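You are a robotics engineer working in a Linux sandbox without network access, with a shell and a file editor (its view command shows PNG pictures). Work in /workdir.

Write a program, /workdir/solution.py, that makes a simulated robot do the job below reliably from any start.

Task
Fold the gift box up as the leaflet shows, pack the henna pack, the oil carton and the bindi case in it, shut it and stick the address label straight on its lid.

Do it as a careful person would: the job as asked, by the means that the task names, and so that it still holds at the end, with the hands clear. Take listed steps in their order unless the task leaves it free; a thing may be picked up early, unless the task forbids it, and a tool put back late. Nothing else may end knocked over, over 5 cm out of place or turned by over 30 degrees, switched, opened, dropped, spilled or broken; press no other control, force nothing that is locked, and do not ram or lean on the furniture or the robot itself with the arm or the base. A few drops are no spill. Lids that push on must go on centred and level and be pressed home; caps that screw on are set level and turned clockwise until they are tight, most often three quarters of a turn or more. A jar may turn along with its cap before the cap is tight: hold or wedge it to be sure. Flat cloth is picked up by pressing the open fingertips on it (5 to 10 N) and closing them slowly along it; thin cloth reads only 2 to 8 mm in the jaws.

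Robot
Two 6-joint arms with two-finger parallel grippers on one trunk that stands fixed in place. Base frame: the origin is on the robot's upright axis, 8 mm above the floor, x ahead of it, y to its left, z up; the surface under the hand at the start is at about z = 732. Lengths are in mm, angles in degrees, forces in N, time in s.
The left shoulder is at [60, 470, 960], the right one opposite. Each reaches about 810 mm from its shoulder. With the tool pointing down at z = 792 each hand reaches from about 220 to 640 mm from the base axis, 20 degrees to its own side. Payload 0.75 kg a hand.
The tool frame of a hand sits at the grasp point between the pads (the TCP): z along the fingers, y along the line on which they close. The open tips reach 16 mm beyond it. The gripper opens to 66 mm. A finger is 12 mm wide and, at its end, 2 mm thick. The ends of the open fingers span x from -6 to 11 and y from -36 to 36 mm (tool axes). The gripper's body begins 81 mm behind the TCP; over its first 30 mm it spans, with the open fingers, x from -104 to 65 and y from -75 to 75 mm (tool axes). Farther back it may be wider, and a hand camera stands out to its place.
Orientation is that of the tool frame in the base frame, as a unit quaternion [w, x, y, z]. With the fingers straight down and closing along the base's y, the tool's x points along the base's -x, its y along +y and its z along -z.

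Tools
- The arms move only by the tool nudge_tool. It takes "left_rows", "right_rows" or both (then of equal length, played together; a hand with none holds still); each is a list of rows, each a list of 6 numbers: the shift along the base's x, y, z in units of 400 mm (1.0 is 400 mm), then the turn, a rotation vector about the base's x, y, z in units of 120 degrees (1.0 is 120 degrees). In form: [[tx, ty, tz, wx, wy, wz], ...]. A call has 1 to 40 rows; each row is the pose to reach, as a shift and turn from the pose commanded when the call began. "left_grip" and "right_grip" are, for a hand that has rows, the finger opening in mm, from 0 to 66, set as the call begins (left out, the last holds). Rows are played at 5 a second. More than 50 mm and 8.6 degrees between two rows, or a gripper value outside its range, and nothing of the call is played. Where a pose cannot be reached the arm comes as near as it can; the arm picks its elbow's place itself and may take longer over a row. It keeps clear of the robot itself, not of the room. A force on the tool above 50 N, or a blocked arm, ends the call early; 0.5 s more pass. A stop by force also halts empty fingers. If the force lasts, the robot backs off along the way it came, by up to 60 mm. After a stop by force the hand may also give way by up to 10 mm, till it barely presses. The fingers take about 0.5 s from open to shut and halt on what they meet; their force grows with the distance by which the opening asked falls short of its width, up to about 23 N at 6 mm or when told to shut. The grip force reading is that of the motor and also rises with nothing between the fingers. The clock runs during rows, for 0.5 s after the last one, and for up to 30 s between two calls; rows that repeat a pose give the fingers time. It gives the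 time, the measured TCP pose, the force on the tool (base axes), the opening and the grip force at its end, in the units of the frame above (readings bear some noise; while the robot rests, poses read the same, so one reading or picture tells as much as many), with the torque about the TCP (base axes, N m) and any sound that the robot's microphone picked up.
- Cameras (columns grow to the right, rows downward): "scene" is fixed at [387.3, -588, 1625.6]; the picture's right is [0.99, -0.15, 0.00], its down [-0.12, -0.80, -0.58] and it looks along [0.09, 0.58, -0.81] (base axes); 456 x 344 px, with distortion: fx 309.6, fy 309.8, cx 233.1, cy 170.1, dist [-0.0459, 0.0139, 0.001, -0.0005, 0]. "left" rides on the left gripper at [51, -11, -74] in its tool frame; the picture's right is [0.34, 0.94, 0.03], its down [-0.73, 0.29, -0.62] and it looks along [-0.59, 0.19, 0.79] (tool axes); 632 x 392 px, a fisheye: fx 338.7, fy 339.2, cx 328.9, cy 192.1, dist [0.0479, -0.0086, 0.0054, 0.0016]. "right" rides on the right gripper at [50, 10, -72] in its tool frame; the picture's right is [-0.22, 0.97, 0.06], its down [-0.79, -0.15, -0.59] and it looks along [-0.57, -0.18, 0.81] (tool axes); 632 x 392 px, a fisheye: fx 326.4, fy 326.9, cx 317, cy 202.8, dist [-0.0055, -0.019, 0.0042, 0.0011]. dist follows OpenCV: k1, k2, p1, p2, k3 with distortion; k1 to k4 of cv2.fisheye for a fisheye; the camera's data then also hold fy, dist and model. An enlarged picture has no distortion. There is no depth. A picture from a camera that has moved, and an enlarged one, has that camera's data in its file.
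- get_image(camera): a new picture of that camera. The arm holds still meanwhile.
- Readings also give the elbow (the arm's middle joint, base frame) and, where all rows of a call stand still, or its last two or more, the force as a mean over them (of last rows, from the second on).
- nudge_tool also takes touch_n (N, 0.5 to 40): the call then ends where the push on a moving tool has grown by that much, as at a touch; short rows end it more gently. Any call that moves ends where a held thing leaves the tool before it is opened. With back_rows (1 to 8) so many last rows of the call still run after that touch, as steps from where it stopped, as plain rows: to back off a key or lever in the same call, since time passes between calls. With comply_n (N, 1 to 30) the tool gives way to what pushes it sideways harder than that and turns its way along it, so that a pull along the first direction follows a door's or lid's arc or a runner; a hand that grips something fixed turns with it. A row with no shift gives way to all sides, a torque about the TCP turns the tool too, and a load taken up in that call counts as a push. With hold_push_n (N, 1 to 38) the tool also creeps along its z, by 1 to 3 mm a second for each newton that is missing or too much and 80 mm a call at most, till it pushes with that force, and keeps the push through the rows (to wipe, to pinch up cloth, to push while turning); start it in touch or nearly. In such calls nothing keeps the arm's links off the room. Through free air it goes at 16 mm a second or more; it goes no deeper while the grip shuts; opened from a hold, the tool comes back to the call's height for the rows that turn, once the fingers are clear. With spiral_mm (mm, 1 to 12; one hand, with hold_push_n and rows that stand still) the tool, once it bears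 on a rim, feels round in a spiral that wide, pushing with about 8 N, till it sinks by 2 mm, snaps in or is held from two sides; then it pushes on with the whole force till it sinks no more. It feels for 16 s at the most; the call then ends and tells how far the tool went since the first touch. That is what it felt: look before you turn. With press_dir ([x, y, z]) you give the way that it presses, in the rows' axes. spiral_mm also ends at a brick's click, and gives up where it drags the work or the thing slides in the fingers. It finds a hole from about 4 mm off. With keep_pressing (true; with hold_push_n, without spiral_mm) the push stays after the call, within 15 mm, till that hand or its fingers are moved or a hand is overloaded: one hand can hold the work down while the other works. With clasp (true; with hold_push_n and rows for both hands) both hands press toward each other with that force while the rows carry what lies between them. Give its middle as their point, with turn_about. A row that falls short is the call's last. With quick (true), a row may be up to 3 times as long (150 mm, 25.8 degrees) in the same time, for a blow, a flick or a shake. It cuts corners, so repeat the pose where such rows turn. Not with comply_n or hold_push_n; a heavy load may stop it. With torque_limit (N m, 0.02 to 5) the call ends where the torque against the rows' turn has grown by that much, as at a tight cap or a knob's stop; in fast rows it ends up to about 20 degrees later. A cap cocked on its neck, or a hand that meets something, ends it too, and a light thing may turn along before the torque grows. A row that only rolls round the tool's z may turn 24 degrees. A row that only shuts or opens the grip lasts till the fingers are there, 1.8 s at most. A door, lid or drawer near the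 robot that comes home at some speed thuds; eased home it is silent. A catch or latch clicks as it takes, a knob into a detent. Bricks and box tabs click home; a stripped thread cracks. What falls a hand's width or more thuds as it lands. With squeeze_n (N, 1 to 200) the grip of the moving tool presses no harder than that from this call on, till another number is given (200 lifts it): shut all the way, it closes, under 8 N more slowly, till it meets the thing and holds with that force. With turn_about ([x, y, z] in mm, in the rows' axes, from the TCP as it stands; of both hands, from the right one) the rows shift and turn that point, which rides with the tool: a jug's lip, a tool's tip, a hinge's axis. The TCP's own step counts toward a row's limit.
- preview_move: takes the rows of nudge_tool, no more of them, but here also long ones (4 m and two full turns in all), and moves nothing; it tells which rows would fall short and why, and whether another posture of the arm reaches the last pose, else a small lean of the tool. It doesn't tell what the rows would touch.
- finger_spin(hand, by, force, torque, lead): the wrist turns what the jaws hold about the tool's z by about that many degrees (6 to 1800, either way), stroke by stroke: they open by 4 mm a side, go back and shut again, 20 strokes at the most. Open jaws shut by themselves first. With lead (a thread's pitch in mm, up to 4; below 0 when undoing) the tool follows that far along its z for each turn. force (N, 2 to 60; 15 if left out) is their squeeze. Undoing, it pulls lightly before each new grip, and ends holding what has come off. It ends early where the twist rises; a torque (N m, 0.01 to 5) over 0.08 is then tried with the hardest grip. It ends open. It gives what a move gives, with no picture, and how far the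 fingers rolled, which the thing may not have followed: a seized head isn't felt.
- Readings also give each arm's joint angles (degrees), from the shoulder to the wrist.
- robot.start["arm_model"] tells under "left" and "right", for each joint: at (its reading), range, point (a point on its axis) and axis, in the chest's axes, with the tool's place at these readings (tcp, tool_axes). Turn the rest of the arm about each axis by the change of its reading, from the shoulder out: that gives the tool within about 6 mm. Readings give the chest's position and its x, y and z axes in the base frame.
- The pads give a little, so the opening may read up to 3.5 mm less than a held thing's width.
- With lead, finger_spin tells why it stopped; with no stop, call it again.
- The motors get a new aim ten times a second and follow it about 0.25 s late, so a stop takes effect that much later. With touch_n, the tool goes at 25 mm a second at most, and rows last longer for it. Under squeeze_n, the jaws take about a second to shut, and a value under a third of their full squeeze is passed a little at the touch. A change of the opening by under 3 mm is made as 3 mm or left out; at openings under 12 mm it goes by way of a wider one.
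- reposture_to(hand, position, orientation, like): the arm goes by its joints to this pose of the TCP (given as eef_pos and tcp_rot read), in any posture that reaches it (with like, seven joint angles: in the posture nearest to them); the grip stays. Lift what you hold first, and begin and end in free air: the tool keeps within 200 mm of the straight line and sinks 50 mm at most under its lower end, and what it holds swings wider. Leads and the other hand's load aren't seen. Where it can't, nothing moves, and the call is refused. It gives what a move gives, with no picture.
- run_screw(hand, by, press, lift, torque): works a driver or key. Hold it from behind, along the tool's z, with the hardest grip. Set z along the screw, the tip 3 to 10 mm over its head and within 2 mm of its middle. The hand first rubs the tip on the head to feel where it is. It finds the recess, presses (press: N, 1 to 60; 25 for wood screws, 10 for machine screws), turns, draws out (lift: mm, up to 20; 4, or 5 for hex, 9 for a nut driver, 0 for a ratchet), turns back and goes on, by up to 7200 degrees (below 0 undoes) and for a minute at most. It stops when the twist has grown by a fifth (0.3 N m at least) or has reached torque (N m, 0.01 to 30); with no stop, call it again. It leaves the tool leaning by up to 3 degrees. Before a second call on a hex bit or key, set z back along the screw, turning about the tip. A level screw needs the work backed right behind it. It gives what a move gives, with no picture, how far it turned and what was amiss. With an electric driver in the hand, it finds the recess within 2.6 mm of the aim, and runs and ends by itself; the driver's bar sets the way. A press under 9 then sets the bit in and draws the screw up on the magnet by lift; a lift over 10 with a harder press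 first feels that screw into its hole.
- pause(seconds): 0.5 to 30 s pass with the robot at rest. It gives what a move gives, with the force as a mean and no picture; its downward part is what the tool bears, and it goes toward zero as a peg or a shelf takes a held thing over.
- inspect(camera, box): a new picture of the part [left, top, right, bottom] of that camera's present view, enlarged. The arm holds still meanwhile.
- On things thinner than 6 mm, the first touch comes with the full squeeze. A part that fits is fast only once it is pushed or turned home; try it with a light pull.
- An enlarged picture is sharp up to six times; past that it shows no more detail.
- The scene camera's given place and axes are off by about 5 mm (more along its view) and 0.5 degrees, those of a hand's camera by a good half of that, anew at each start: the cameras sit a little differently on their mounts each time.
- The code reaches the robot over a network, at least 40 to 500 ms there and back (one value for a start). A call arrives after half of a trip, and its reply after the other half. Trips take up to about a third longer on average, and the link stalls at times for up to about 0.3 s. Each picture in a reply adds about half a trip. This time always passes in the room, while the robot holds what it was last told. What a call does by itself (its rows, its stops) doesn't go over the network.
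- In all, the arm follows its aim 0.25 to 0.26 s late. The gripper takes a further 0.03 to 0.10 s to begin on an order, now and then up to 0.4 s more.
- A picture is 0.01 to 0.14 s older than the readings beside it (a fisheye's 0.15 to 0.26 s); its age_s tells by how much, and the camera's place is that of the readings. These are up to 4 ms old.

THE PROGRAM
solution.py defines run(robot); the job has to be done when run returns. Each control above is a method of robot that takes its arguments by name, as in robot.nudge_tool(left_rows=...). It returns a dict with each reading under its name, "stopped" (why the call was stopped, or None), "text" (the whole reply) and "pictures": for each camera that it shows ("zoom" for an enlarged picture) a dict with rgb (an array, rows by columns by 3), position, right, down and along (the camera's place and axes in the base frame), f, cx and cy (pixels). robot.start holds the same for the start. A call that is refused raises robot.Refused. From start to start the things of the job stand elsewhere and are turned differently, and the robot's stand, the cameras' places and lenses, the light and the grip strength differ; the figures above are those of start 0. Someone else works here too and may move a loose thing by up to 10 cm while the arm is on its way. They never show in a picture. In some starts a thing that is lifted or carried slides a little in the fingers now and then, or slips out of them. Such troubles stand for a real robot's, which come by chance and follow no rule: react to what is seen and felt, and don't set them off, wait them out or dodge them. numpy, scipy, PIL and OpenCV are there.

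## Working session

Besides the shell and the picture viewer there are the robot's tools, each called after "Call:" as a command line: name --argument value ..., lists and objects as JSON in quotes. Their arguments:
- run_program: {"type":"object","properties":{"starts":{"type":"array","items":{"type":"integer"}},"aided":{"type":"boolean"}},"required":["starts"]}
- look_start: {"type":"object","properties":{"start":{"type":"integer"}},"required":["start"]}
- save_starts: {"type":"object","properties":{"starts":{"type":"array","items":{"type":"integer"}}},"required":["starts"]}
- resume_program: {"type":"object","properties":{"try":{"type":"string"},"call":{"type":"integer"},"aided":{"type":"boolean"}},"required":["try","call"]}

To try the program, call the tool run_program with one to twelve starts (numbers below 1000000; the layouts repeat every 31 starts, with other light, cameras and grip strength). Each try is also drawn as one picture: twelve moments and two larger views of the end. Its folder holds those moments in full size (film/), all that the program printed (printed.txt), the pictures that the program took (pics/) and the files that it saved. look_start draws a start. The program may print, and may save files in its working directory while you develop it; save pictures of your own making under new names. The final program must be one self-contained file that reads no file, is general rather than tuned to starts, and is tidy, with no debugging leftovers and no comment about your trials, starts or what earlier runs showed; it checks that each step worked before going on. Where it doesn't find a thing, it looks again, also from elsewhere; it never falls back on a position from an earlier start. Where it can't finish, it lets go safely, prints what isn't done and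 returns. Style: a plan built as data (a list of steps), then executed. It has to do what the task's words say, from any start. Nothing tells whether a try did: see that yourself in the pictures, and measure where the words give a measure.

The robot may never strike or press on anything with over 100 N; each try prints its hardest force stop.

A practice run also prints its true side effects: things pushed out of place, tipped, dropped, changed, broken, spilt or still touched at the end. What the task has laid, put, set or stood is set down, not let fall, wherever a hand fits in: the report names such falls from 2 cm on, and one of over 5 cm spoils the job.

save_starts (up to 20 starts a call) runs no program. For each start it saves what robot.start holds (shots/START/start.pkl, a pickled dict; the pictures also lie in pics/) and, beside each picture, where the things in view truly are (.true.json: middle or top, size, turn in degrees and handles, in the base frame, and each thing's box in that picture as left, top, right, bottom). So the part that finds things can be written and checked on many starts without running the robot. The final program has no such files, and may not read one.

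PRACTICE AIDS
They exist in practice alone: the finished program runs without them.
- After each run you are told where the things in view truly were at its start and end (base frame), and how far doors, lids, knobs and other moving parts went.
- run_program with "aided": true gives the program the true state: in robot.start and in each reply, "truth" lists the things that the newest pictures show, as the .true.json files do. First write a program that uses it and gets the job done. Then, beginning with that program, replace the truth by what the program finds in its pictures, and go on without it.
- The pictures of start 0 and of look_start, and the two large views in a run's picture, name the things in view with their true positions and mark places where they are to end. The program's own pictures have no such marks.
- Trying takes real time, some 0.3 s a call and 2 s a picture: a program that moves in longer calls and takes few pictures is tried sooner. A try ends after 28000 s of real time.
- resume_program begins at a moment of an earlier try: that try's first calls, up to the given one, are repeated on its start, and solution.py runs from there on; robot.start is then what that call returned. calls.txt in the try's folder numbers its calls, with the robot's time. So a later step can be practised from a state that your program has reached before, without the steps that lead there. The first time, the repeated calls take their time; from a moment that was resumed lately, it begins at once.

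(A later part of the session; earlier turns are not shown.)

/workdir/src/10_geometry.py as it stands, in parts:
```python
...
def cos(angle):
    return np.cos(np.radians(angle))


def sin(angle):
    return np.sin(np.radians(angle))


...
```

```bash
cd /workdir && cat dev/e3.py dev/hooks.py dev/model.py dev/dry.py build.py L
```

```text
def experiment(job):
    job.pin('right',15,55,50)
    job.front_pry()
    job.pin('right',25,65,over=20)
    job.front_crease(); checkpoint('front')
    job.pin('right',15,45,60,over=20)
    job.lid_pry(); checkpoint('lidpry')
    job.pin('right',-12,74,0,52,over=20)
    job.back_crease(); checkpoint('back'); snap('lid',cams=['left','right','scene'])

# ======== DEV HOOKS
import pickle, base64, zlib, traceback, time
np.set_printoptions(suppress=True, precision=2, linewidth=220)
class Dev:
    states={}; calls=0; rec=[]; truth={}; views=[]; rig=None; job=None; npic=0; t0=time.process_time(); quiet=False; fresh=set()
def log(*a):
    with open('log.txt','a') as f: print(*a,file=f)
class Spy:
    def __init__(s,robot): s.r=robot; s.start=robot.start; s.Refused=robot.Refused; s.note(robot.start)
    def note(s,o):
        Dev.fresh={t['name'] for t in o.get('truth') or []}
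        for t in o.get('truth') or []: Dev.truth[t['name']]=t
    def __getattr__(s,n):
        def f(**kw):
            o=getattr(s.r,n)(**kw); Dev.calls+=1; s.note(o)
            return o
        return f
SHORT={'front wall':'F','back wall':'B','lid':'lid','tuck flap':'flap'}
for _h in HANDS:
    for _k,_v in {'front ear':'fe','back ear':'be','outer wall':'o','wall top':'t','inner wall':'i','lid wing':'w'}.items(): SHORT[_h+' '+_k]=_h[0].upper()+_v
def tstate():
    T=Dev.truth
    if 'gift box' not in T: return ''
    b=T['gift box']
    return 'box%s y%.0f t%s '%([int(v) for v in b['centre']],b['yaw']+90,b.get('tilt'))+' '.join('%s=%.1f%s'%(v,T['gift box '+k]['now'],'' if 'gift box '+k in Dev.fresh else '?') for k,v in SHORT.items() if 'gift box '+k in T and abs(T['gift box '+k]['now'])>=1)
_play=Rig.play
def play(self,call):
    try: return _play(self,call)
    finally:
        o=self.reply; s='#%d'%Dev.calls
        Dev.rec.append(dict(call=Dev.calls,o={k:v for k,v in o.items() if k!='pictures'},arms={h:dict(q=a.q,aim=a.aim,cmd=a.command,heading=a.heading,sag=a.sag,friction=a.friction,tip=a.tip,goal=a.goal) for h,a in self.arms.items()},hands=[h for h in HANDS if h+'_rows' in call],box=getattr(Dev.job,'box',None)))
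        Dev.states[str(Dev.calls)]=freeze()
        box=getattr(Dev.job,'box',None)
        for h in HANDS:
            if h+'_rows' in call:
                a=self.arms[h]; fr=invert(box) if box is not None else (np.zeros(3),np.eye(3))
                g=apply(fr,a.goal[0]); s+=' %s %s e%s F%s w%.0f'%(h[0].upper(),g.round(0),(apply(fr,a.tip[0])-g).round(1),(fr[1]@o[h+'_contact_force']).round(0),a.width)
        _L,_R=self.arms['left'],self.arms['right']; _g=hand_gap(_L.tip,_L.width,_R.tip,_R.width)
        if _g[0]<8: s+=' GAP %.0f %s'%_g
        notes=[l for l in o['text'].split('\n') if not l.startswith(('clock','left_','right_','chest','left joints','right joints'))]
        import re
        if not Dev.quiet or notes: log(re.sub(r' +',' ',s).replace('. ',' ').replace('.]',']').replace('[ ','['),'|',tstate(),o['stopped'] or '',notes or '')
Rig.play=play
_look=Rig.look
def look(self,c,*a,**k):
    v=_look(self,c,*a,**k)
    Dev.views.append(dict(cam=c,call=Dev.calls,lens=v.lens,png=cv2.imencode('.png',v.rgb)[1],pose=v.pose,truth=dict(Dev.truth),tips={h:self.arms[h].tip for h in HANDS},widths={h:self.arms[h].width for h in HANDS},box=getattr(Dev.job,'box',None),angles=dict(getattr(Dev.job,'angles',{}))))
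    return v
Rig.look=look
def snap(name,centre=(40,0,30),w=170,cams=('scene',)):
    rig=Dev.rig
    for cam in cams:
        if cam=='scene':
            v=View(Dev.scene,camera_pose(Dev.scene)); c=apply(Dev.job.box,centre); u=v.project(c); r=w*v.lens['f']/np.linalg.norm(c-v.pose[0])
            bx=np.clip(np.r_[u-[r,.75*r],u+[r,.75*r]],0,[455,343,455,343])
            rgb=rig.robot.inspect(camera='scene',box=[int(x) for x in bx])['pictures']['zoom']['rgb']
        else: rgb=rig.look(cam).rgb[::-1,::-1]
        Dev.npic+=1; cv2.imwrite('s%02d_%s_%s.png'%(Dev.npic,name,cam[0]),np.asarray(rgb,np.uint8)[...,::-1])
    log('  snap',Dev.npic,name,tstate())
def freeze():
    rig=Dev.rig
    return pickle.dumps(dict(rig={k:({a:b for a,b in v.items() if a not in('pictures','truth')} if k=='reply' else v) for k,v in rig.__dict__.items() if k not in('arms','robot')},arms={h:a.__dict__ for h,a in rig.arms.items()},job={k:v for k,v in Dev.job.__dict__.items() if k not in('rig','arms')},calls=Dev.calls,truth=Dev.truth,scene=Dev.scene))
def checkpoint(name):
    Dev.states[name]=freeze()
    log('== checkpoint',name,'call',Dev.calls,'t %.0f cpu %.0f'%(Dev.rig.reply['clock'],time.process_time()-Dev.t0),tstate())
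def run(robot):
    spy=Spy(robot)
    if STATE:
        st=pickle.loads(zlib.decompress(base64.b64decode(STATE)))
        rig=Rig.__new__(Rig); rig.__dict__.update(st['rig']); rig.robot=spy; rig.arms={}
        for h in HANDS: rig.arms[h]=Arm.__new__(Arm); rig.arms[h].__dict__.update(st['arms'][h])
        job=Job(rig); job.__dict__.update(st['job']); Dev.calls=st['calls']; Dev.truth=dict(st['truth'],**Dev.truth); Dev.scene=st['scene']
    else:
        rig=Rig(spy); job=Job(rig); Dev.scene=dict(robot.start['pictures']['scene'],rgb=np.zeros((1,1,3)))
    Dev.rig,Dev.job=rig,job
    try: experiment(job)
    except Exception: log(traceback.format_exc()); print(traceback.format_exc()[-120:])
    pickle.dump(Dev.views,open('views.pkl','wb'))
    pickle.dump(Dev.states,open('states.pkl','wb'))
    pickle.dump(Dev.rec,open('rec.pkl','wb'))
    print('END',tstate())
def draw(*a,**k): pass
# ---- dev-only geometric model
import itertools
from scipy.spatial import ConvexHull
def _box(x,y,z): return np.array(list(itertools.product(x,y,z)),float)
def hand_parts(w):
    P={}
    for s in (1,-1):
        h=w/2
        P['fin%+d'%s]=np.vstack([_box((-5,10),(s*h,s*(h+2)),(0,)),_box((-24,18),(s*h,s*(h+23)),(-55,)),_box((-29,27),(s*h,s*(h+28)),(-70,-88))])
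    P['rail']=_box((-38,20),(-78,78),(-120,-90)); P['cam']=_box((35,65),(-30,30),(-125,-86))
    P['mount']=np.vstack([_box((-110,-62),(-24,24),(-155,-110)),_box((-40,),(-24,24),(-150,-125))]); P['body']=_box((-30,30),(-32,32),(-235,-120))
    return P
_H={}
def hand_model(w):
    w=int(round(w))
    if w not in _H:
        out={}
        for k,v in hand_parts(w).items():
            hull=ConvexHull(v); pts=[v]
            for a,b in {tuple(sorted(e)) for t in hull.simplices for e in itertools.combinations(t,2)}:
                pts.append(np.linspace(v[a],v[b],int(np.linalg.norm(v[a]-v[b])/7)+2))
            out[k]=(v,np.vstack(pts),hull.equations,hull.simplices)
        _H[w]=out
    return _H[w]
def hand_gap(ta,wa,tb,wb):
    best=(999,'')
    if np.linalg.norm(ta[0]-tb[0])>450: return best
    for (t1,w1,t2,w2,rev) in ((ta,wa,tb,wb,0),(tb,wb,ta,wa,1)):
        rel=compose(invert(t2),t1)
        for k,(v,pts,_,_) in hand_model(w1).items():
            p=apply(rel,pts)
            for k2,(_,_,eq,_) in hand_model(w2).items():
                best=min(best,(float((p@eq[:,:3].T+eq[:,3]).max(1).min()),k2+'/'+k if rev else k+'/'+k2))
    return best
def plate_gap(hand,tip,w):
    q=inverse(hand,(tip[0]-16*tip[1][:,2],tip[1])); pts=chain(hand,q)[1]
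    def d(p):
        e=np.c_[p[:,0]-171,p[:,2]-888]; return np.linalg.norm(np.maximum(e,0),axis=1)+np.minimum(e.max(1),0)
    return min([(float(d(apply(tip,m[1])).min()),k) for k,m in hand_model(w).items()]+[(float(d(np.linspace(pts[2],pts[3],30)).min())-32,'arm')])
def _sym(half): return half+[(x,-y) for x,y in half[::-1]]
def panel_polys(A):
    """A: dict short name -> angle; returns dict name -> mid-plane polygon in the box frame"""
    def H(p,ax,a): r=matrix_of(vec(*ax)*a); p=vec(*p,1.5); return p-r@p,r
    g=lambda k:A.get(k,0.)
    I=(np.zeros(3),np.eye(3)); F=H((-51.6,0),(0,1,0),g('F')); B=H((51.6,0),(0,-1,0),g('B')); L=compose(B,H((104.6,0),(0,-1,0),g('lid'))); T=compose(L,H((202.6,0),(0,-1,0),g('flap')))
    P={'base':(I,_sym([(-51.6,88.3),(51.6,88.3)])),'F':(F,_sym([(-103.7,85),(-51.6,85)])),'B':(B,_sym([(51.6,85),(104.6,85)])),'lid':(L,_sym([(104.6,77),(202.6,77)])),'flap':(T,_sym([(202.6,72),(229,72),(242.8,65.3),(249.2,51.7)]))}
    for n,s in (('L',1),('R',-1)):
        m=lambda pts:[(x,s*y) for x,y in pts]; Y=lambda y,k:H((0,s*y),(s,0,0),g(n+k))
        ear=[(54.3,85),(101.6,85),(100,106.7),(85.9,131.4),(58.3,131.4),(54.3,127.4)]
        P[n+'be']=(compose(B,Y(85,'be')),m(ear)); P[n+'fe']=(compose(F,Y(85,'fe')),m([(-x,y) for x,y in ear]))
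        O=Y(88.3,'o'); Tp=compose(O,Y(141.4,'t')); In=compose(Tp,Y(147.9,'i'))
        P[n+'o']=(O,m([(-52.3,88.3),(52.3,88.3),(52.3,141.4),(-52.3,141.4)])); P[n+'t']=(Tp,m([(-48.4,141.4),(48.4,141.4),(48,147.9),(-48,147.9)]))
        P[n+'i']=(In,m([(-48,147.9),(48,147.9),(45.4,197.5),(-45.4,197.5)]))
        P[n+'w']=(compose(L,Y(77,'w')),m([(105.8,77),(108.8,88.5),(118,100),(133,111.8),(148.5,120),(181.5,120),(196.1,77)]))
    return {k:apply(p,np.c_[np.array(pts),np.full(len(pts),1.5)]) for k,(p,pts) in P.items()}
# dry run of an experiment with ideal motion: reach, plate, hand-hand and table clearances; draws moments
exec(open('/workdir/dev/lib.py').read()); exec(open('/workdir/dev/model.py').read())
SHOTS=[]; VERBOSE=True; WORST={}
def log(*a): pass
def checkpoint(*a): pass
def snap(*a,**k): pass
def tstate(): return ''
class FakeRobot:
    def pause(s,**k): return {}
def dry_job(x=380,y=0,yaw=0,z=742,state=None):
    rig=Rig.__new__(Rig); rig.robot=FakeRobot(); rig.arms={}; rig.reply={'text':'','stopped':None}
    st=state or pickle.loads(pickle.load(open('/workdir/runs/006_start1/states.pkl','rb'))['cal']); rig.mounts=st['rig']['mounts']
    for h in HANDS:
        a=rig.arms[h]=Arm.__new__(Arm); a.__dict__.update(st['arms'][h])
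    job=Job(rig); job.box=(vec(x,y,z),rz(yaw)); rig.job=job
    if state: job.__dict__.update(st['job'])
    return job
def _rows(self,steps):
    self.todo=steps; return []
def _play(self,call):
    import inspect
    who='/'.join(f.function for f in inspect.stack()[2:6] if f.function not in('move','<module>','experiment','<lambda>','dry'))
    hs=[h for h in HANDS if h+'_rows' in call]; res={}
    def note(k,v):
        res[k]=min(res.get(k,(999,)),v)
    for h in hs:
        if h+'_grip' in call: self.arms[h].width=call[h+'_grip']
    for i in range(len(self.arms[hs[0]].todo)):
        for h in hs:
            a=self.arms[h]; t,a.push=a.todo[i]; q=a.joints_for(t); note('jump',(-np.abs(q-a.q).max(),i)); a.q=a.aim=q
            m=np.minimum(q-JOINT_LOW,JOINT_HIGH-q); note('joint',(m.min(),'j%d'%m.argmin(),i)); note('plate',(*plate_gap(h,t,a.width),i))
            for k,p in hand_model(a.width).items():
                b=apply(compose(invert(self.job.box),t),p[1])
                if not k.startswith('fin'): note('table',(b[:,2].min(),k,i))
                if (b[:,2]<82).any(): note('wide',(-np.abs(b[b[:,2]<82,1]).max(),k,i))
        L,R=self.arms['left'],self.arms['right']; note('hands',(*hand_gap(L.tip,L.width,R.tip,R.width),i))
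    bad={k:v for k,v in res.items() if v[0]<dict(joint=2,plate=3,table=12,hands=8,wide=-225,jump=-25)[k]}
    if bad and VERBOSE: print(' ',who,hs[0][0].upper(),'; '.join('%s %.0f %s'%(k,v[0],' '.join(map(str,v[1:]))) for k,v in bad.items()))
    return 'click'
Arm.rows_for=_rows; Rig.play=_play; _reaches=Arm.reaches
_move=Rig.move
def _m(self,*a,**k):
    Arm.reaches=lambda s,t:True
    try: return _move(self,*a,**k)
    finally: Arm.reaches=_reaches
Rig.move=_m
def render(hands,A,title='',eyes=((-1,0.0,0.25),(0,1,0.1),(-0.01,0,1)),size=330,scale=0.62):
    tris=[]
    for k,p in panel_polys(A).items():
        for i in range(1,len(p)-1): tris.append((p[[0,i,i+1]],(255,150,190)))
    for (t,w),c in zip(hands,((120,160,255),(130,220,130))):
        for v,_,_,sim in hand_model(w).values():
            for s in sim: tris.append((apply(t,v[s]),c))
    ims=[]
    for e in eyes:
        e=unit(vec(*e)); r=unit(np.cross(-e,UP)); u=np.cross(r,-e); M=np.array([r,-u,e]); im=np.full((size,size,3),255,np.uint8); Z=np.full((size,size),-1e9)
        for t,c in tris:
            p=(t-vec(20,0,90))@M.T*scale+[size/2,size/2,0]; n=np.cross(p[1]-p[0],p[2]-p[0])
            if np.linalg.norm(n)<1e-6: continue
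            n=unit(n); m=np.zeros((size,size),np.uint8); cv2.fillConvexPoly(m,np.round(p[:,:2]).astype(np.int32),1); yy,xx=np.nonzero(m)
            z=np.clip(p[0,2]-(n[0]*(xx-p[0,0])+n[1]*(yy-p[0,1]))/(n[2]+1e-9),p[:,2].min(),p[:,2].max()); k=z>Z[yy,xx]
            Z[yy[k],xx[k]]=z[k]; im[yy[k],xx[k]]=np.array(c)*(0.45+0.55*abs(n@unit(vec(.4,-.6,1))))
        ims.append(im)
    im=np.hstack(ims); cv2.putText(im,title,(3,14),0,.5,(0,0,0)); return im
def draw(job,title='',**A):
    SHOTS.append(render([(compose(invert(job.box),a.tip),a.width) for a in job.arms.values()],A,title))
def show(cols=1):
    while len(SHOTS)%cols: SHOTS.append(SHOTS[0]*0)
    save('m',np.vstack([np.hstack(SHOTS[i:i+cols]) for i in range(0,len(SHOTS),cols)]))
if len(sys.argv)>1 and sys.argv[0].endswith('dry.py'):
    exec(open('/workdir/dev/'+sys.argv[1]+'.py').read())
    if len(sys.argv)>3:
        experiment(dry_job(state=pickle.loads(pickle.load(open(glob.glob('/workdir/runs/'+sys.argv[2]+'*')[0]+'/states.pkl','rb'))[sys.argv[3]])))
    else:
        for pose in eval(sys.argv[2]) if len(sys.argv)>2 else [(384,35,-3)]:
            print(pose); experiment(dry_job(*pose))
    if SHOTS: show()
import sys,glob,base64,zlib,re
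src=''.join(open(f).read() for f in sorted(glob.glob('/workdir/src/*.py')))
if sys.argv[1]=='final':
    out='\n'.join(l for l in src.split('\n') if not l.endswith('# DEV'))
else:
    st=''
    if len(sys.argv)>2:
        d=glob.glob('/workdir/runs/'+sys.argv[2]+'*')[0]; import pickle; raw=pickle.load(open(f'{d}/states.pkl','rb'))[sys.argv[3]]
        st=base64.b64encode(zlib.compress(raw)).decode()
        import pickle; print('resume',d,'call',pickle.loads(raw)['calls'])
    out=src+open('/workdir/dev/model.py').read()+open('/workdir/dev/hooks.py').read()+'\nSTATE=%r\n'%st+open('/workdir/dev/'+sys.argv[1]+'.py').read()
compile(out,'solution.py','exec'); open('/workdir/solution.py','w').write(out)
#!/bin/bash
# show log of the latest (or given) run and montage its snaps
cd /workdir; D=$(ls -d runs/${1}* | tail -1); echo $D; date +%H:%M
grep -v '^  File\|^    ' $D/log.txt | tail -${2:-60} | cut -c1-${3:-260}
ls $D/s[0-9]*.png >/dev/null 2>&1 && python3 mont.py pics/m.png ${COLS:-4} ${W:-440} 0 $(ls $D/s[0-9]*.png | tail -${N:-16})
```

Call:
resume_program --try "006_start1" --call 45 --aided true

```text
start 1: the program ran to its end; ended at 186 s after 41 calls; force stops 0; side effects: bk box is still touched; picture: runs/022_start1/film.png
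truly, at the start (base frame, mm): gift box middle [384.0, 35.0, 745.0], turned -93.0 degrees; henna pack middle [612.0, 349.0, 759.0], turned 135.0 degrees; gift box inside top [388.0, 34.0, 746.0], turned -93.0 degrees; oil carton middle [575.0, 295.0, 761.0], turned 101.0 degrees; bindi case middle [511.0, 272.0, 759.0], turned 57.0 degrees; address label middle [411.0, -401.0, 818.0], turned -70.0 degrees; gift box left inner wall middle [394.0, 208.0, 745.0], turned to -0.0 degrees (shut 90.0, open 0.0); gift box left wall top middle [392.0, 179.0, 745.0], turned to -0.0 degrees (shut 90.0, open 0.0); gift box left outer wall middle [390.0, 149.0, 745.0], turned to -0.0 degrees (shut 90.0, open 0.0); gift box left front ear middle [313.0, 146.0, 745.0], turned to -0.0 degrees (shut 90.0, open 0.0); gift box right front ear middle [301.0, -68.0, 745.0], turned to -0.0 degrees (shut 90.0, open 0.0); gift box left back ear middle [466.0, 137.0, 745.0], turned to 0.0 degrees (shut 90.0, open 0.0); gift box right outer wall middle [377.0, -80.0, 745.0], turned to -0.0 degrees (shut 90.0, open 0.0); gift box right wall top middle [376.0, -110.0, 745.0], turned to -0.0 degrees (shut 90.0, open 0.0); gift box front wall middle [306.0, 39.0, 745.0], turned to 0.0 degrees (shut 90.0, open 0.0); gift box right inner wall middle [374.0, -139.0, 745.0], turned to -0.0 degrees (shut 90.0, open 0.0)
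truly, at the end (base frame, mm): gift box middle [387.0, 35.0, 745.0], turned -96.0 degrees; henna pack middle [612.0, 349.0, 759.0], turned 135.0 degrees; gift box inside top [391.0, 35.0, 746.0], turned -96.0 degrees; oil carton middle [575.0, 295.0, 761.0], turned 101.0 degrees; bindi case middle [511.0, 272.0, 759.0], turned 57.0 degrees; address label middle [411.0, -401.0, 818.0], turned -70.0 degrees; gift box right outer wall middle [375.0, -79.0, 745.0], turned to 0.1 degrees (shut 90.0, open 0.0); gift box right front ear middle [320.0, -66.0, 769.0], turned to -0.0 degrees (shut 90.0, open 0.0); gift box right wall top middle [372.0, -109.0, 745.0], turned to -0.0 degrees (shut 90.0, open 0.0); gift box left back ear middle [475.0, 134.0, 748.0], turned to 0.0 degrees (shut 90.0, open 0.0); gift box right back ear middle [452.0, -79.0, 748.0], turned to 0.0 degrees (shut 90.0, open 0.0); gift box right inner wall middle [369.0, -138.0, 745.0], turned to -0.0 degrees (shut 90.0, open 0.0); gift box front wall middle [331.0, 41.0, 770.0], turned to 78.4 degrees (shut 90.0, open 0.0); gift box left lid wing middle [551.0, 115.0, 759.0], turned to -0.1 degrees (shut 90.0, open 0.0); gift box left wall top middle [403.0, 179.0, 745.0], turned to -0.0 degrees (shut 90.0, open 0.0); gift box left inner wall middle [406.0, 208.0, 745.0], turned to -0.0 degrees (shut 90.0, open 0.0)
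truly, parts that move: gift box left inner wall turns from 90 (shut) to 0 (open) degrees: -0 at the start, -0 to -0 on the way, -0 at the end; gift box left wall top turns from 90 (shut) to 0 (open) degrees: -0 at the start, -0 to -0 on the way, -0 at the end; gift box left outer wall turns from 90 (shut) to 0 (open) degrees: -0 at the start, -0 to 0.1 on the way, 0.1 at the end; gift box left front ear turns from 90 (shut) to 0 (open) degrees: -0 at the start, -0 to -0 on the way, -0 at the end; gift box right front ear turns from 90 (shut) to 0 (open) degrees: -0 at the start, -0 to -0 on the way, -0 at the end; gift box left back ear turns from 90 (shut) to 0 (open) degrees: 0 at the start, 0 to 0 on the way, 0 at the end; gift box right outer wall turns from 90 (shut) to 0 (open) degrees: -0 at the start, -0 to 0.1 on the way, 0.1 at the end; gift box right wall top turns from 90 (shut) to 0 (open) degrees: -0 at the start, -0 to -0 on the way, -0 at the end
END box[387, 35, 745] y-6 t0 F=78.4 B=8.8? lid=-1.8?
```

```bash
cd /workdir && ./L 022 60 230
```

```text
runs/022_start1
09:17
#46 R [15 -48 19] e[0.5 -0.8 -1.1] F[-2 -4 3] w50 | box[384, 35, 745] y-3 t0   
#47 R [15 -48 10] e[1.2 -0.9 -0.4] F[4 3 24] w50 | box[384, 35, 745] y-3 t0   
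#48 L [-74 30 12] e[-0.6 0.2 1.1] F[1 -1 2] w66 | box[384, 35, 745] y-3 t0   
#49 L [-74 30 4] e[-0.5 1.3 -2.5] F[1 0 2] w66 | box[384, 35, 745] y-3 t0   
  down [-4.05  1.08 -2.46]
#50 L [-71 30 4] e[-1.7 1.6 -2.6] F[-12 5 -8] w66 | box[384, 34, 745] y-3 t0   
  set [-1.68  1.8  -2.47]
#51 L [-70 30 15] e[-2.7 2.9 -11.8] F[-8 -3 -14] w66 | box[384, 34, 745] y-3 t0   
  miss [ -2.7    3.08 -11.49]
#52 L [-67 30 26] e[-2.1 4 -7.3] F[-12 2 -6] w66 | box[385, 35, 745] y-4 t0 F=15.1  
  miss [-2.09  4.21 -7.16]
#53 L [-59 30 39] e[-4.5 4.3 -8 ] F[-11 2 -2] w66 | box[385, 35, 745] y-4 t0 F=30.1  
  miss [-4.56  4.69 -7.59]
#54 L [-79 30 19] e[0.8 0.3 -0.1] F[0 -2 2] w66 | box[385, 35, 745] y-4 t0 F=9.9  
#55 R [15 -48 20] e[1.1 0.1 -0.8] F[4 4 -4] w50 | box[385, 35, 745] y-4 t0 F=9.9  
#56 R [25 -58 19] e[1.7 -1.3 -1.3] F[-3 -3 3] w0 | box[385, 35, 745] y-4 t0 F=9.9  
#57 R [25 -58 10] e[1.4 -1.5 -0.4] F[4 5 25] w0 | box[385, 35, 745] y-4 t0 F=9.9  
#58 L [13 43 35] e[1.3 -4.1 4 ] F[-4 1 6] w66 | box[387, 36, 745] y-6 t0 F=132.0  
#60 L [-47 53 83] e[-0.4 -0.3 0.2] F[3 -4 -3] w66 | box[387, 36, 745] y-6 t0 F=78.5  
== checkpoint front call 60 t 125 cpu 0 box[387, 36, 745] y-6 t0 F=78.5
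#61 R [25 -58 20] e[1 -0.1 -0.8] F[4 5 -4] w0 | box[387, 35, 745] y-6 t0 F=78.5  
#62 R [15 -38 19] e[-2.2 1.8 0.4] F[-4 -3 3] w60 | box[387, 35, 745] y-6 t0 F=78.5  
#63 R [15 -38 10] e[-2.5 0.8 -0.4] F[4 6 25] w60 | box[387, 35, 745] y-6 t0 F=78.5  
#64 L [-0 170 90] e[0.5 -1.2 1.2] F[4 -2 -1] w66 | box[387, 35, 745] y-6 t0 F=78.5  
#65 L [223 44 20] e[-0.1 0.2 0.7] F[-2 2 1] w66 | box[387, 35, 745] y-6 t0 F=78.5  
#66 L [223 44 12] e[-0.7 0.4 0.9] F[-5 4 8] w66 | box[387, 35, 745] y-6 t0 F=78.5  
  down [-0.66  4.01  1.12]
#67 L [223 40 12] e[-4.3 -9.1 2.4] F[0 4 -0] w66 | box[387, 35, 745] y-6 t0 F=78.5  
  set [-4.26 -9.16  2.2 ]
#68 L [219 40 47] e[-4.8 -9.4 -2.3] F[10 -3 -5] w66 | box[387, 35, 745] y-6 t0 F=78.5 B=8.2 lid=5.7  
  miss [-4.3  -9.27 -2.35]
#69 L [208 40 81] e[-4.4 -8.5 -3.3] F[10 -3 -4] w66 | box[387, 35, 745] y-6 t0 F=78.5 B=17.9 lid=10.7  
  miss [-3.98 -8.49 -3.4 ]
#70 L [181 40 122] e[-5.2 -7.2 -3.8] F[9 -2 -4] w66 | box[387, 35, 745] y-6 t0 F=78.5 B=35.8 lid=10.7  
  miss [-4.82 -7.14 -3.85]
#71 L [216 50 59] e[-0.4 -0.1 0.9] F[-7 5 1] w66 | box[387, 35, 745] y-6 t0 F=78.5 B=8.6 lid=-1.8  
== checkpoint lidpry call 71 t 152 cpu 0 box[387, 35, 745] y-6 t0 F=78.5 B=8.6 lid=-1.8
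#72 R [15 -38 20] e[-2.2 2.3 -0.6] F[3 3 -4] w60 | box[388, 35, 751] y-6 t7 F=78.5 B=8.7 lid=-1.8  
#73 R [-12 -68 20] e[2.9 3.7 2.9] F[-1 -1 1] w0 | box[388, 35, 751] y-6 t7 F=78.5 B=8.7 lid=-1.8  
#74 R [-12 -68 11] e[0.1 0.4 -0.6] F[3 3 27] w0 | box[387, 35, 745] y-6 t0 F=78.5 B=8.8 lid=-1.8  
#75 L [166 135 14] e[-0.2 -0.9 0.6] F[-7 2 2] w0 | box[387, 35, 745] y-6 t0 F=78.5 B=8.8 lid=-1.8?  
#76 L [166 114 15] e[1.6 2.1 -0.3] F[-7 4 2] w0 | box[387, 35, 745] y-6 t0 F=78.5 B=8.8 lid=-1.8  
#77 L [149 100 57] e[-0.4 -3 0.9] F[6 -2 -4] w0 | box[387, 35, 745] y-6 t0 F=78.5 B=8.8 lid=-1.8  
#78 L [106 80 81] e[-2.7 -3 -0.4] F[7 -2 -2] w0 | box[387, 35, 745] y-6 t0 F=78.5 B=8.8 lid=-1.8  
#79 L [64 68 76] e[-4.4 -2.9 -1.7] F[5 -3 -2] w0 | box[387, 35, 745] y-6 t0 F=78.5 B=8.8 lid=-1.8?  
#80 L [34 65 54] e[-5.1 -1.7 -2.5] F[5 -2 -3] w0 | box[387, 35, 745] y-6 t0 F=78.5 B=8.8? lid=-1.8?  
#81 L [21 65 37] e[-8.3 -3.3 -4.7] F[-0 1 -3] w0 | box[387, 35, 745] y-6 t0 F=78.4 B=8.8? lid=-1.8?  
#83 L [96 140 69] e[1.4 -0.2 0.6] F[1 -1 -3] w0 | box[387, 35, 745] y-6 t0 F=78.4 B=8.8? lid=-1.8?  
== checkpoint back call 83 t 184 cpu 1 box[387, 35, 745] y-6 t0 F=78.4 B=8.8? lid=-1.8?
  snap 3 lid box[387, 35, 745] y-6 t0 F=78.4 B=8.8? lid=-1.8?
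```

View /workdir/runs/022_start1/film.png

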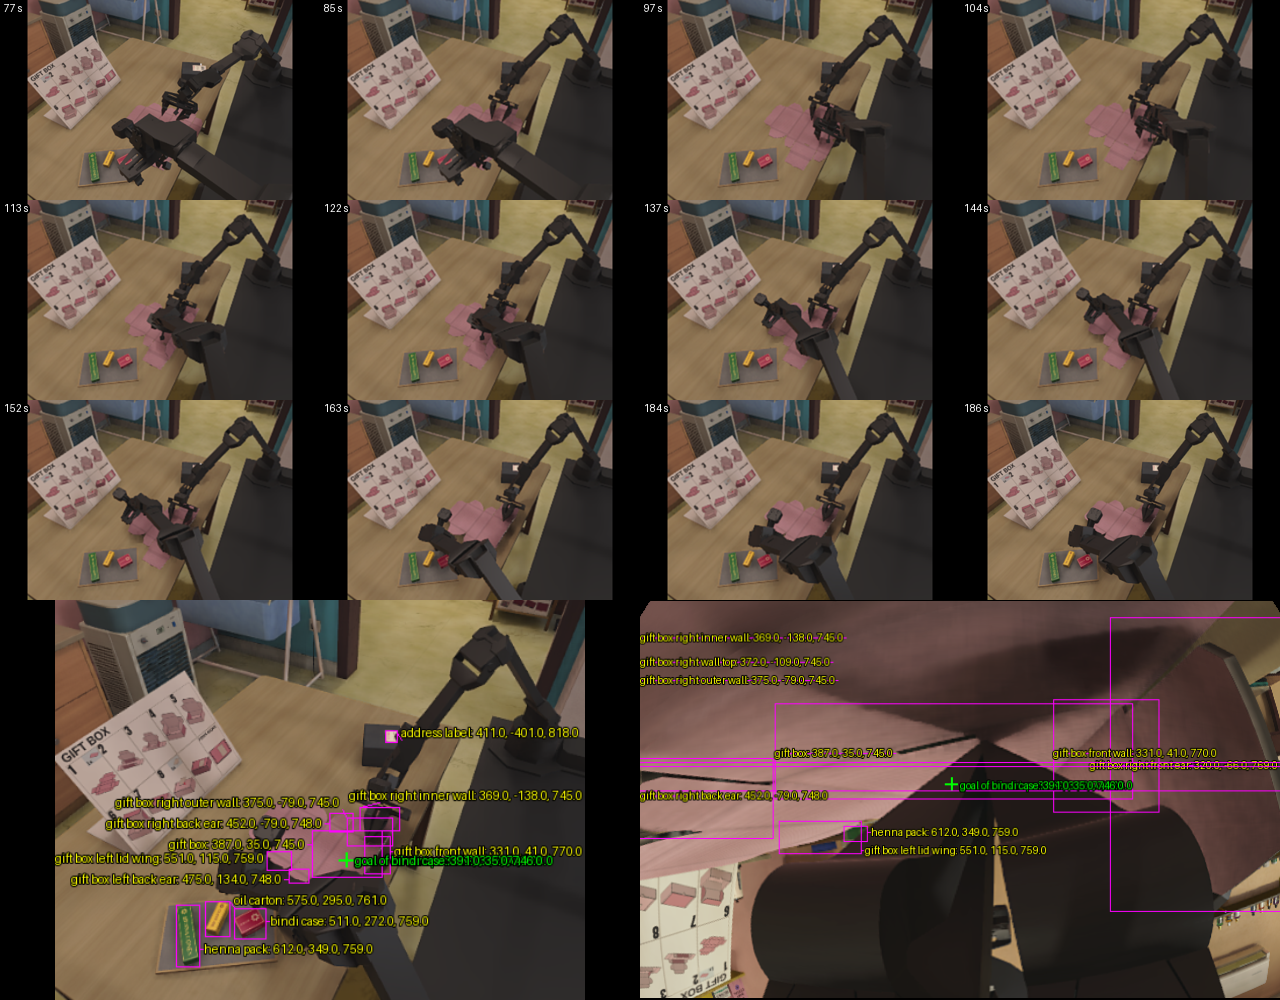

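```bash
cd /workdir && cat dev/lib.py mont.py && python3 - <<'E'
import json,glob,numpy as np,collections
C=collections.defaultdict(list)
for n in range(20):
    T={}
    for f in glob.glob(f'shots/{n}/pics/*.true.json'):
        d=json.load(open(f))
        for t in (d if isinstance(d,list) else d.get('things',d)): T[t['name']]=t
    if 'gift box' not in T: continue
    b=T['gift box']; a=np.radians(b['yaw']+90); R=np.array([[np.cos(a),np.sin(a)],[-np.sin(a),np.cos(a)]])
    for k,t in T.items():
        if k.startswith('gift box') and 'centre' in t: C[k].append(R@(np.array(t['centre'][:2])-b['centre'][:2]))
for k,v in C.items(): print(k,np.mean(v,0).round(1),len(v))
print(T['gift box']); print(T.get('gift box lid'))
E
```

```text
import glob,pickle,sys,json
for _f in sorted(glob.glob('/workdir/src/*.py')): exec(compile(open(_f).read(),_f,'exec'))
np.set_printoptions(suppress=True,precision=2,linewidth=220)
def log(*a): print(*a)
def views(run):
    out=[]
    for d in pickle.load(open(glob.glob('/workdir/runs/'+run+'*')[0]+'/views.pkl','rb')):
        v=View(dict(d['lens'],rgb=cv2.imdecode(d['png'],1)),d['pose']); v.d=d; out.append(v)
    return out
def save(name,im): cv2.imwrite('/workdir/pics/'+name+'.png',np.ascontiguousarray(im[...,::-1]) if im.ndim==3 else im)
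def scatter(sets,w=330,h=260,title=''):
    im=np.full((h,w,3),255,np.uint8); al=np.vstack([np.c_[x,y] for x,y in sets]); lo,hi=al.min(0),al.max(0); hi=hi+1e-6
    f=lambda p:(int(15+(p[0]-lo[0])/(hi[0]-lo[0])*(w-30)),int(h-15-(p[1]-lo[1])/(hi[1]-lo[1])*(h-30)))
    cv2.line(im,f((lo[0],0)),f((hi[0],0)),(200,200,200)); cv2.line(im,f((0,lo[1])),f((0,hi[1])),(200,200,200))
    for (x,y),c in zip(sets,[(255,0,0),(0,0,255),(0,160,0),(200,120,0)]):
        for p in zip(x,y): cv2.circle(im,f(p),2,c,-1)
    cv2.putText(im,'%s x %.1f..%.1f y %.1f..%.1f'%(title,lo[0],hi[0],lo[1],hi[1]),(3,12),0,.4,(0,0,0)); return im
import sys
from PIL import Image, ImageDraw
# usage: mont.py out cols scale rot files...
out,cols,w,rot=sys.argv[1],int(sys.argv[2]),int(sys.argv[3]),int(sys.argv[4]); fs=sys.argv[5:]
ims=[]
for f in fs:
    im=Image.open(f).convert('RGB')
    if rot: im=im.rotate(rot,expand=True)
    im=im.resize((w,int(im.height*w/im.width)),Image.LANCZOS)
    ImageDraw.Draw(im).text((3,3),'/'.join(f.split('/')[-3::2]),fill=(255,255,0))
    ims.append(im)
h=max(i.height for i in ims); rows=(len(ims)+cols-1)//cols
W=Image.new('RGB',(w*cols,h*rows))
for i,im in enumerate(ims): W.paste(im,(w*(i%cols),h*(i//cols)))
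W.save(out)
gift box [0. 0.] 20
gift box right front ear [ -76.6 -107.2] 18
gift box right outer wall [   0. -115.] 19
gift box right wall top [ 1.000e-01 -1.449e+02] 18
gift box right inner wall [-1.000e-01 -1.739e+02] 14
gift box front wall [-77.7   0. ] 18
gift box right back ear [  76.6 -107.1] 17
gift box back wall [78.2  0. ] 16
gift box left inner wall [ -0.2 173.7] 12
gift box right lid wing [155.1 -96.4] 9
gift box left wall top [ -0.  144.8] 12
gift box left outer wall [-1.000e-01  1.149e+02] 10
gift box left front ear [-76.7 107. ] 9
gift box left back ear [ 76.7 107. ] 8
gift box left lid wing [155.3  95.6] 3
gift box lid [ 1.545e+02 -1.000e-01] 9
{'name': 'gift box', 'centre': [324.0, -14.0, 744.0], 'size': [176.0, 103.0, 3.0], 'yaw': -90.0, 'tilt': 0, 'foot_top_z': [743.0, 746.0], 'box': [-13, -136, 176, 45]}
{'name': 'gift box lid', 'centre': [479.0, -13.0, 744.0], 'moves': 'turns', 'axis': [0.01, -1.0, 0.0], 'pivot': [429.0, -13.0, 744.0], 'now': -0.0, 'shut_open': [90.0, 0.0], 'box': [11, 3, 134, 135]}
```

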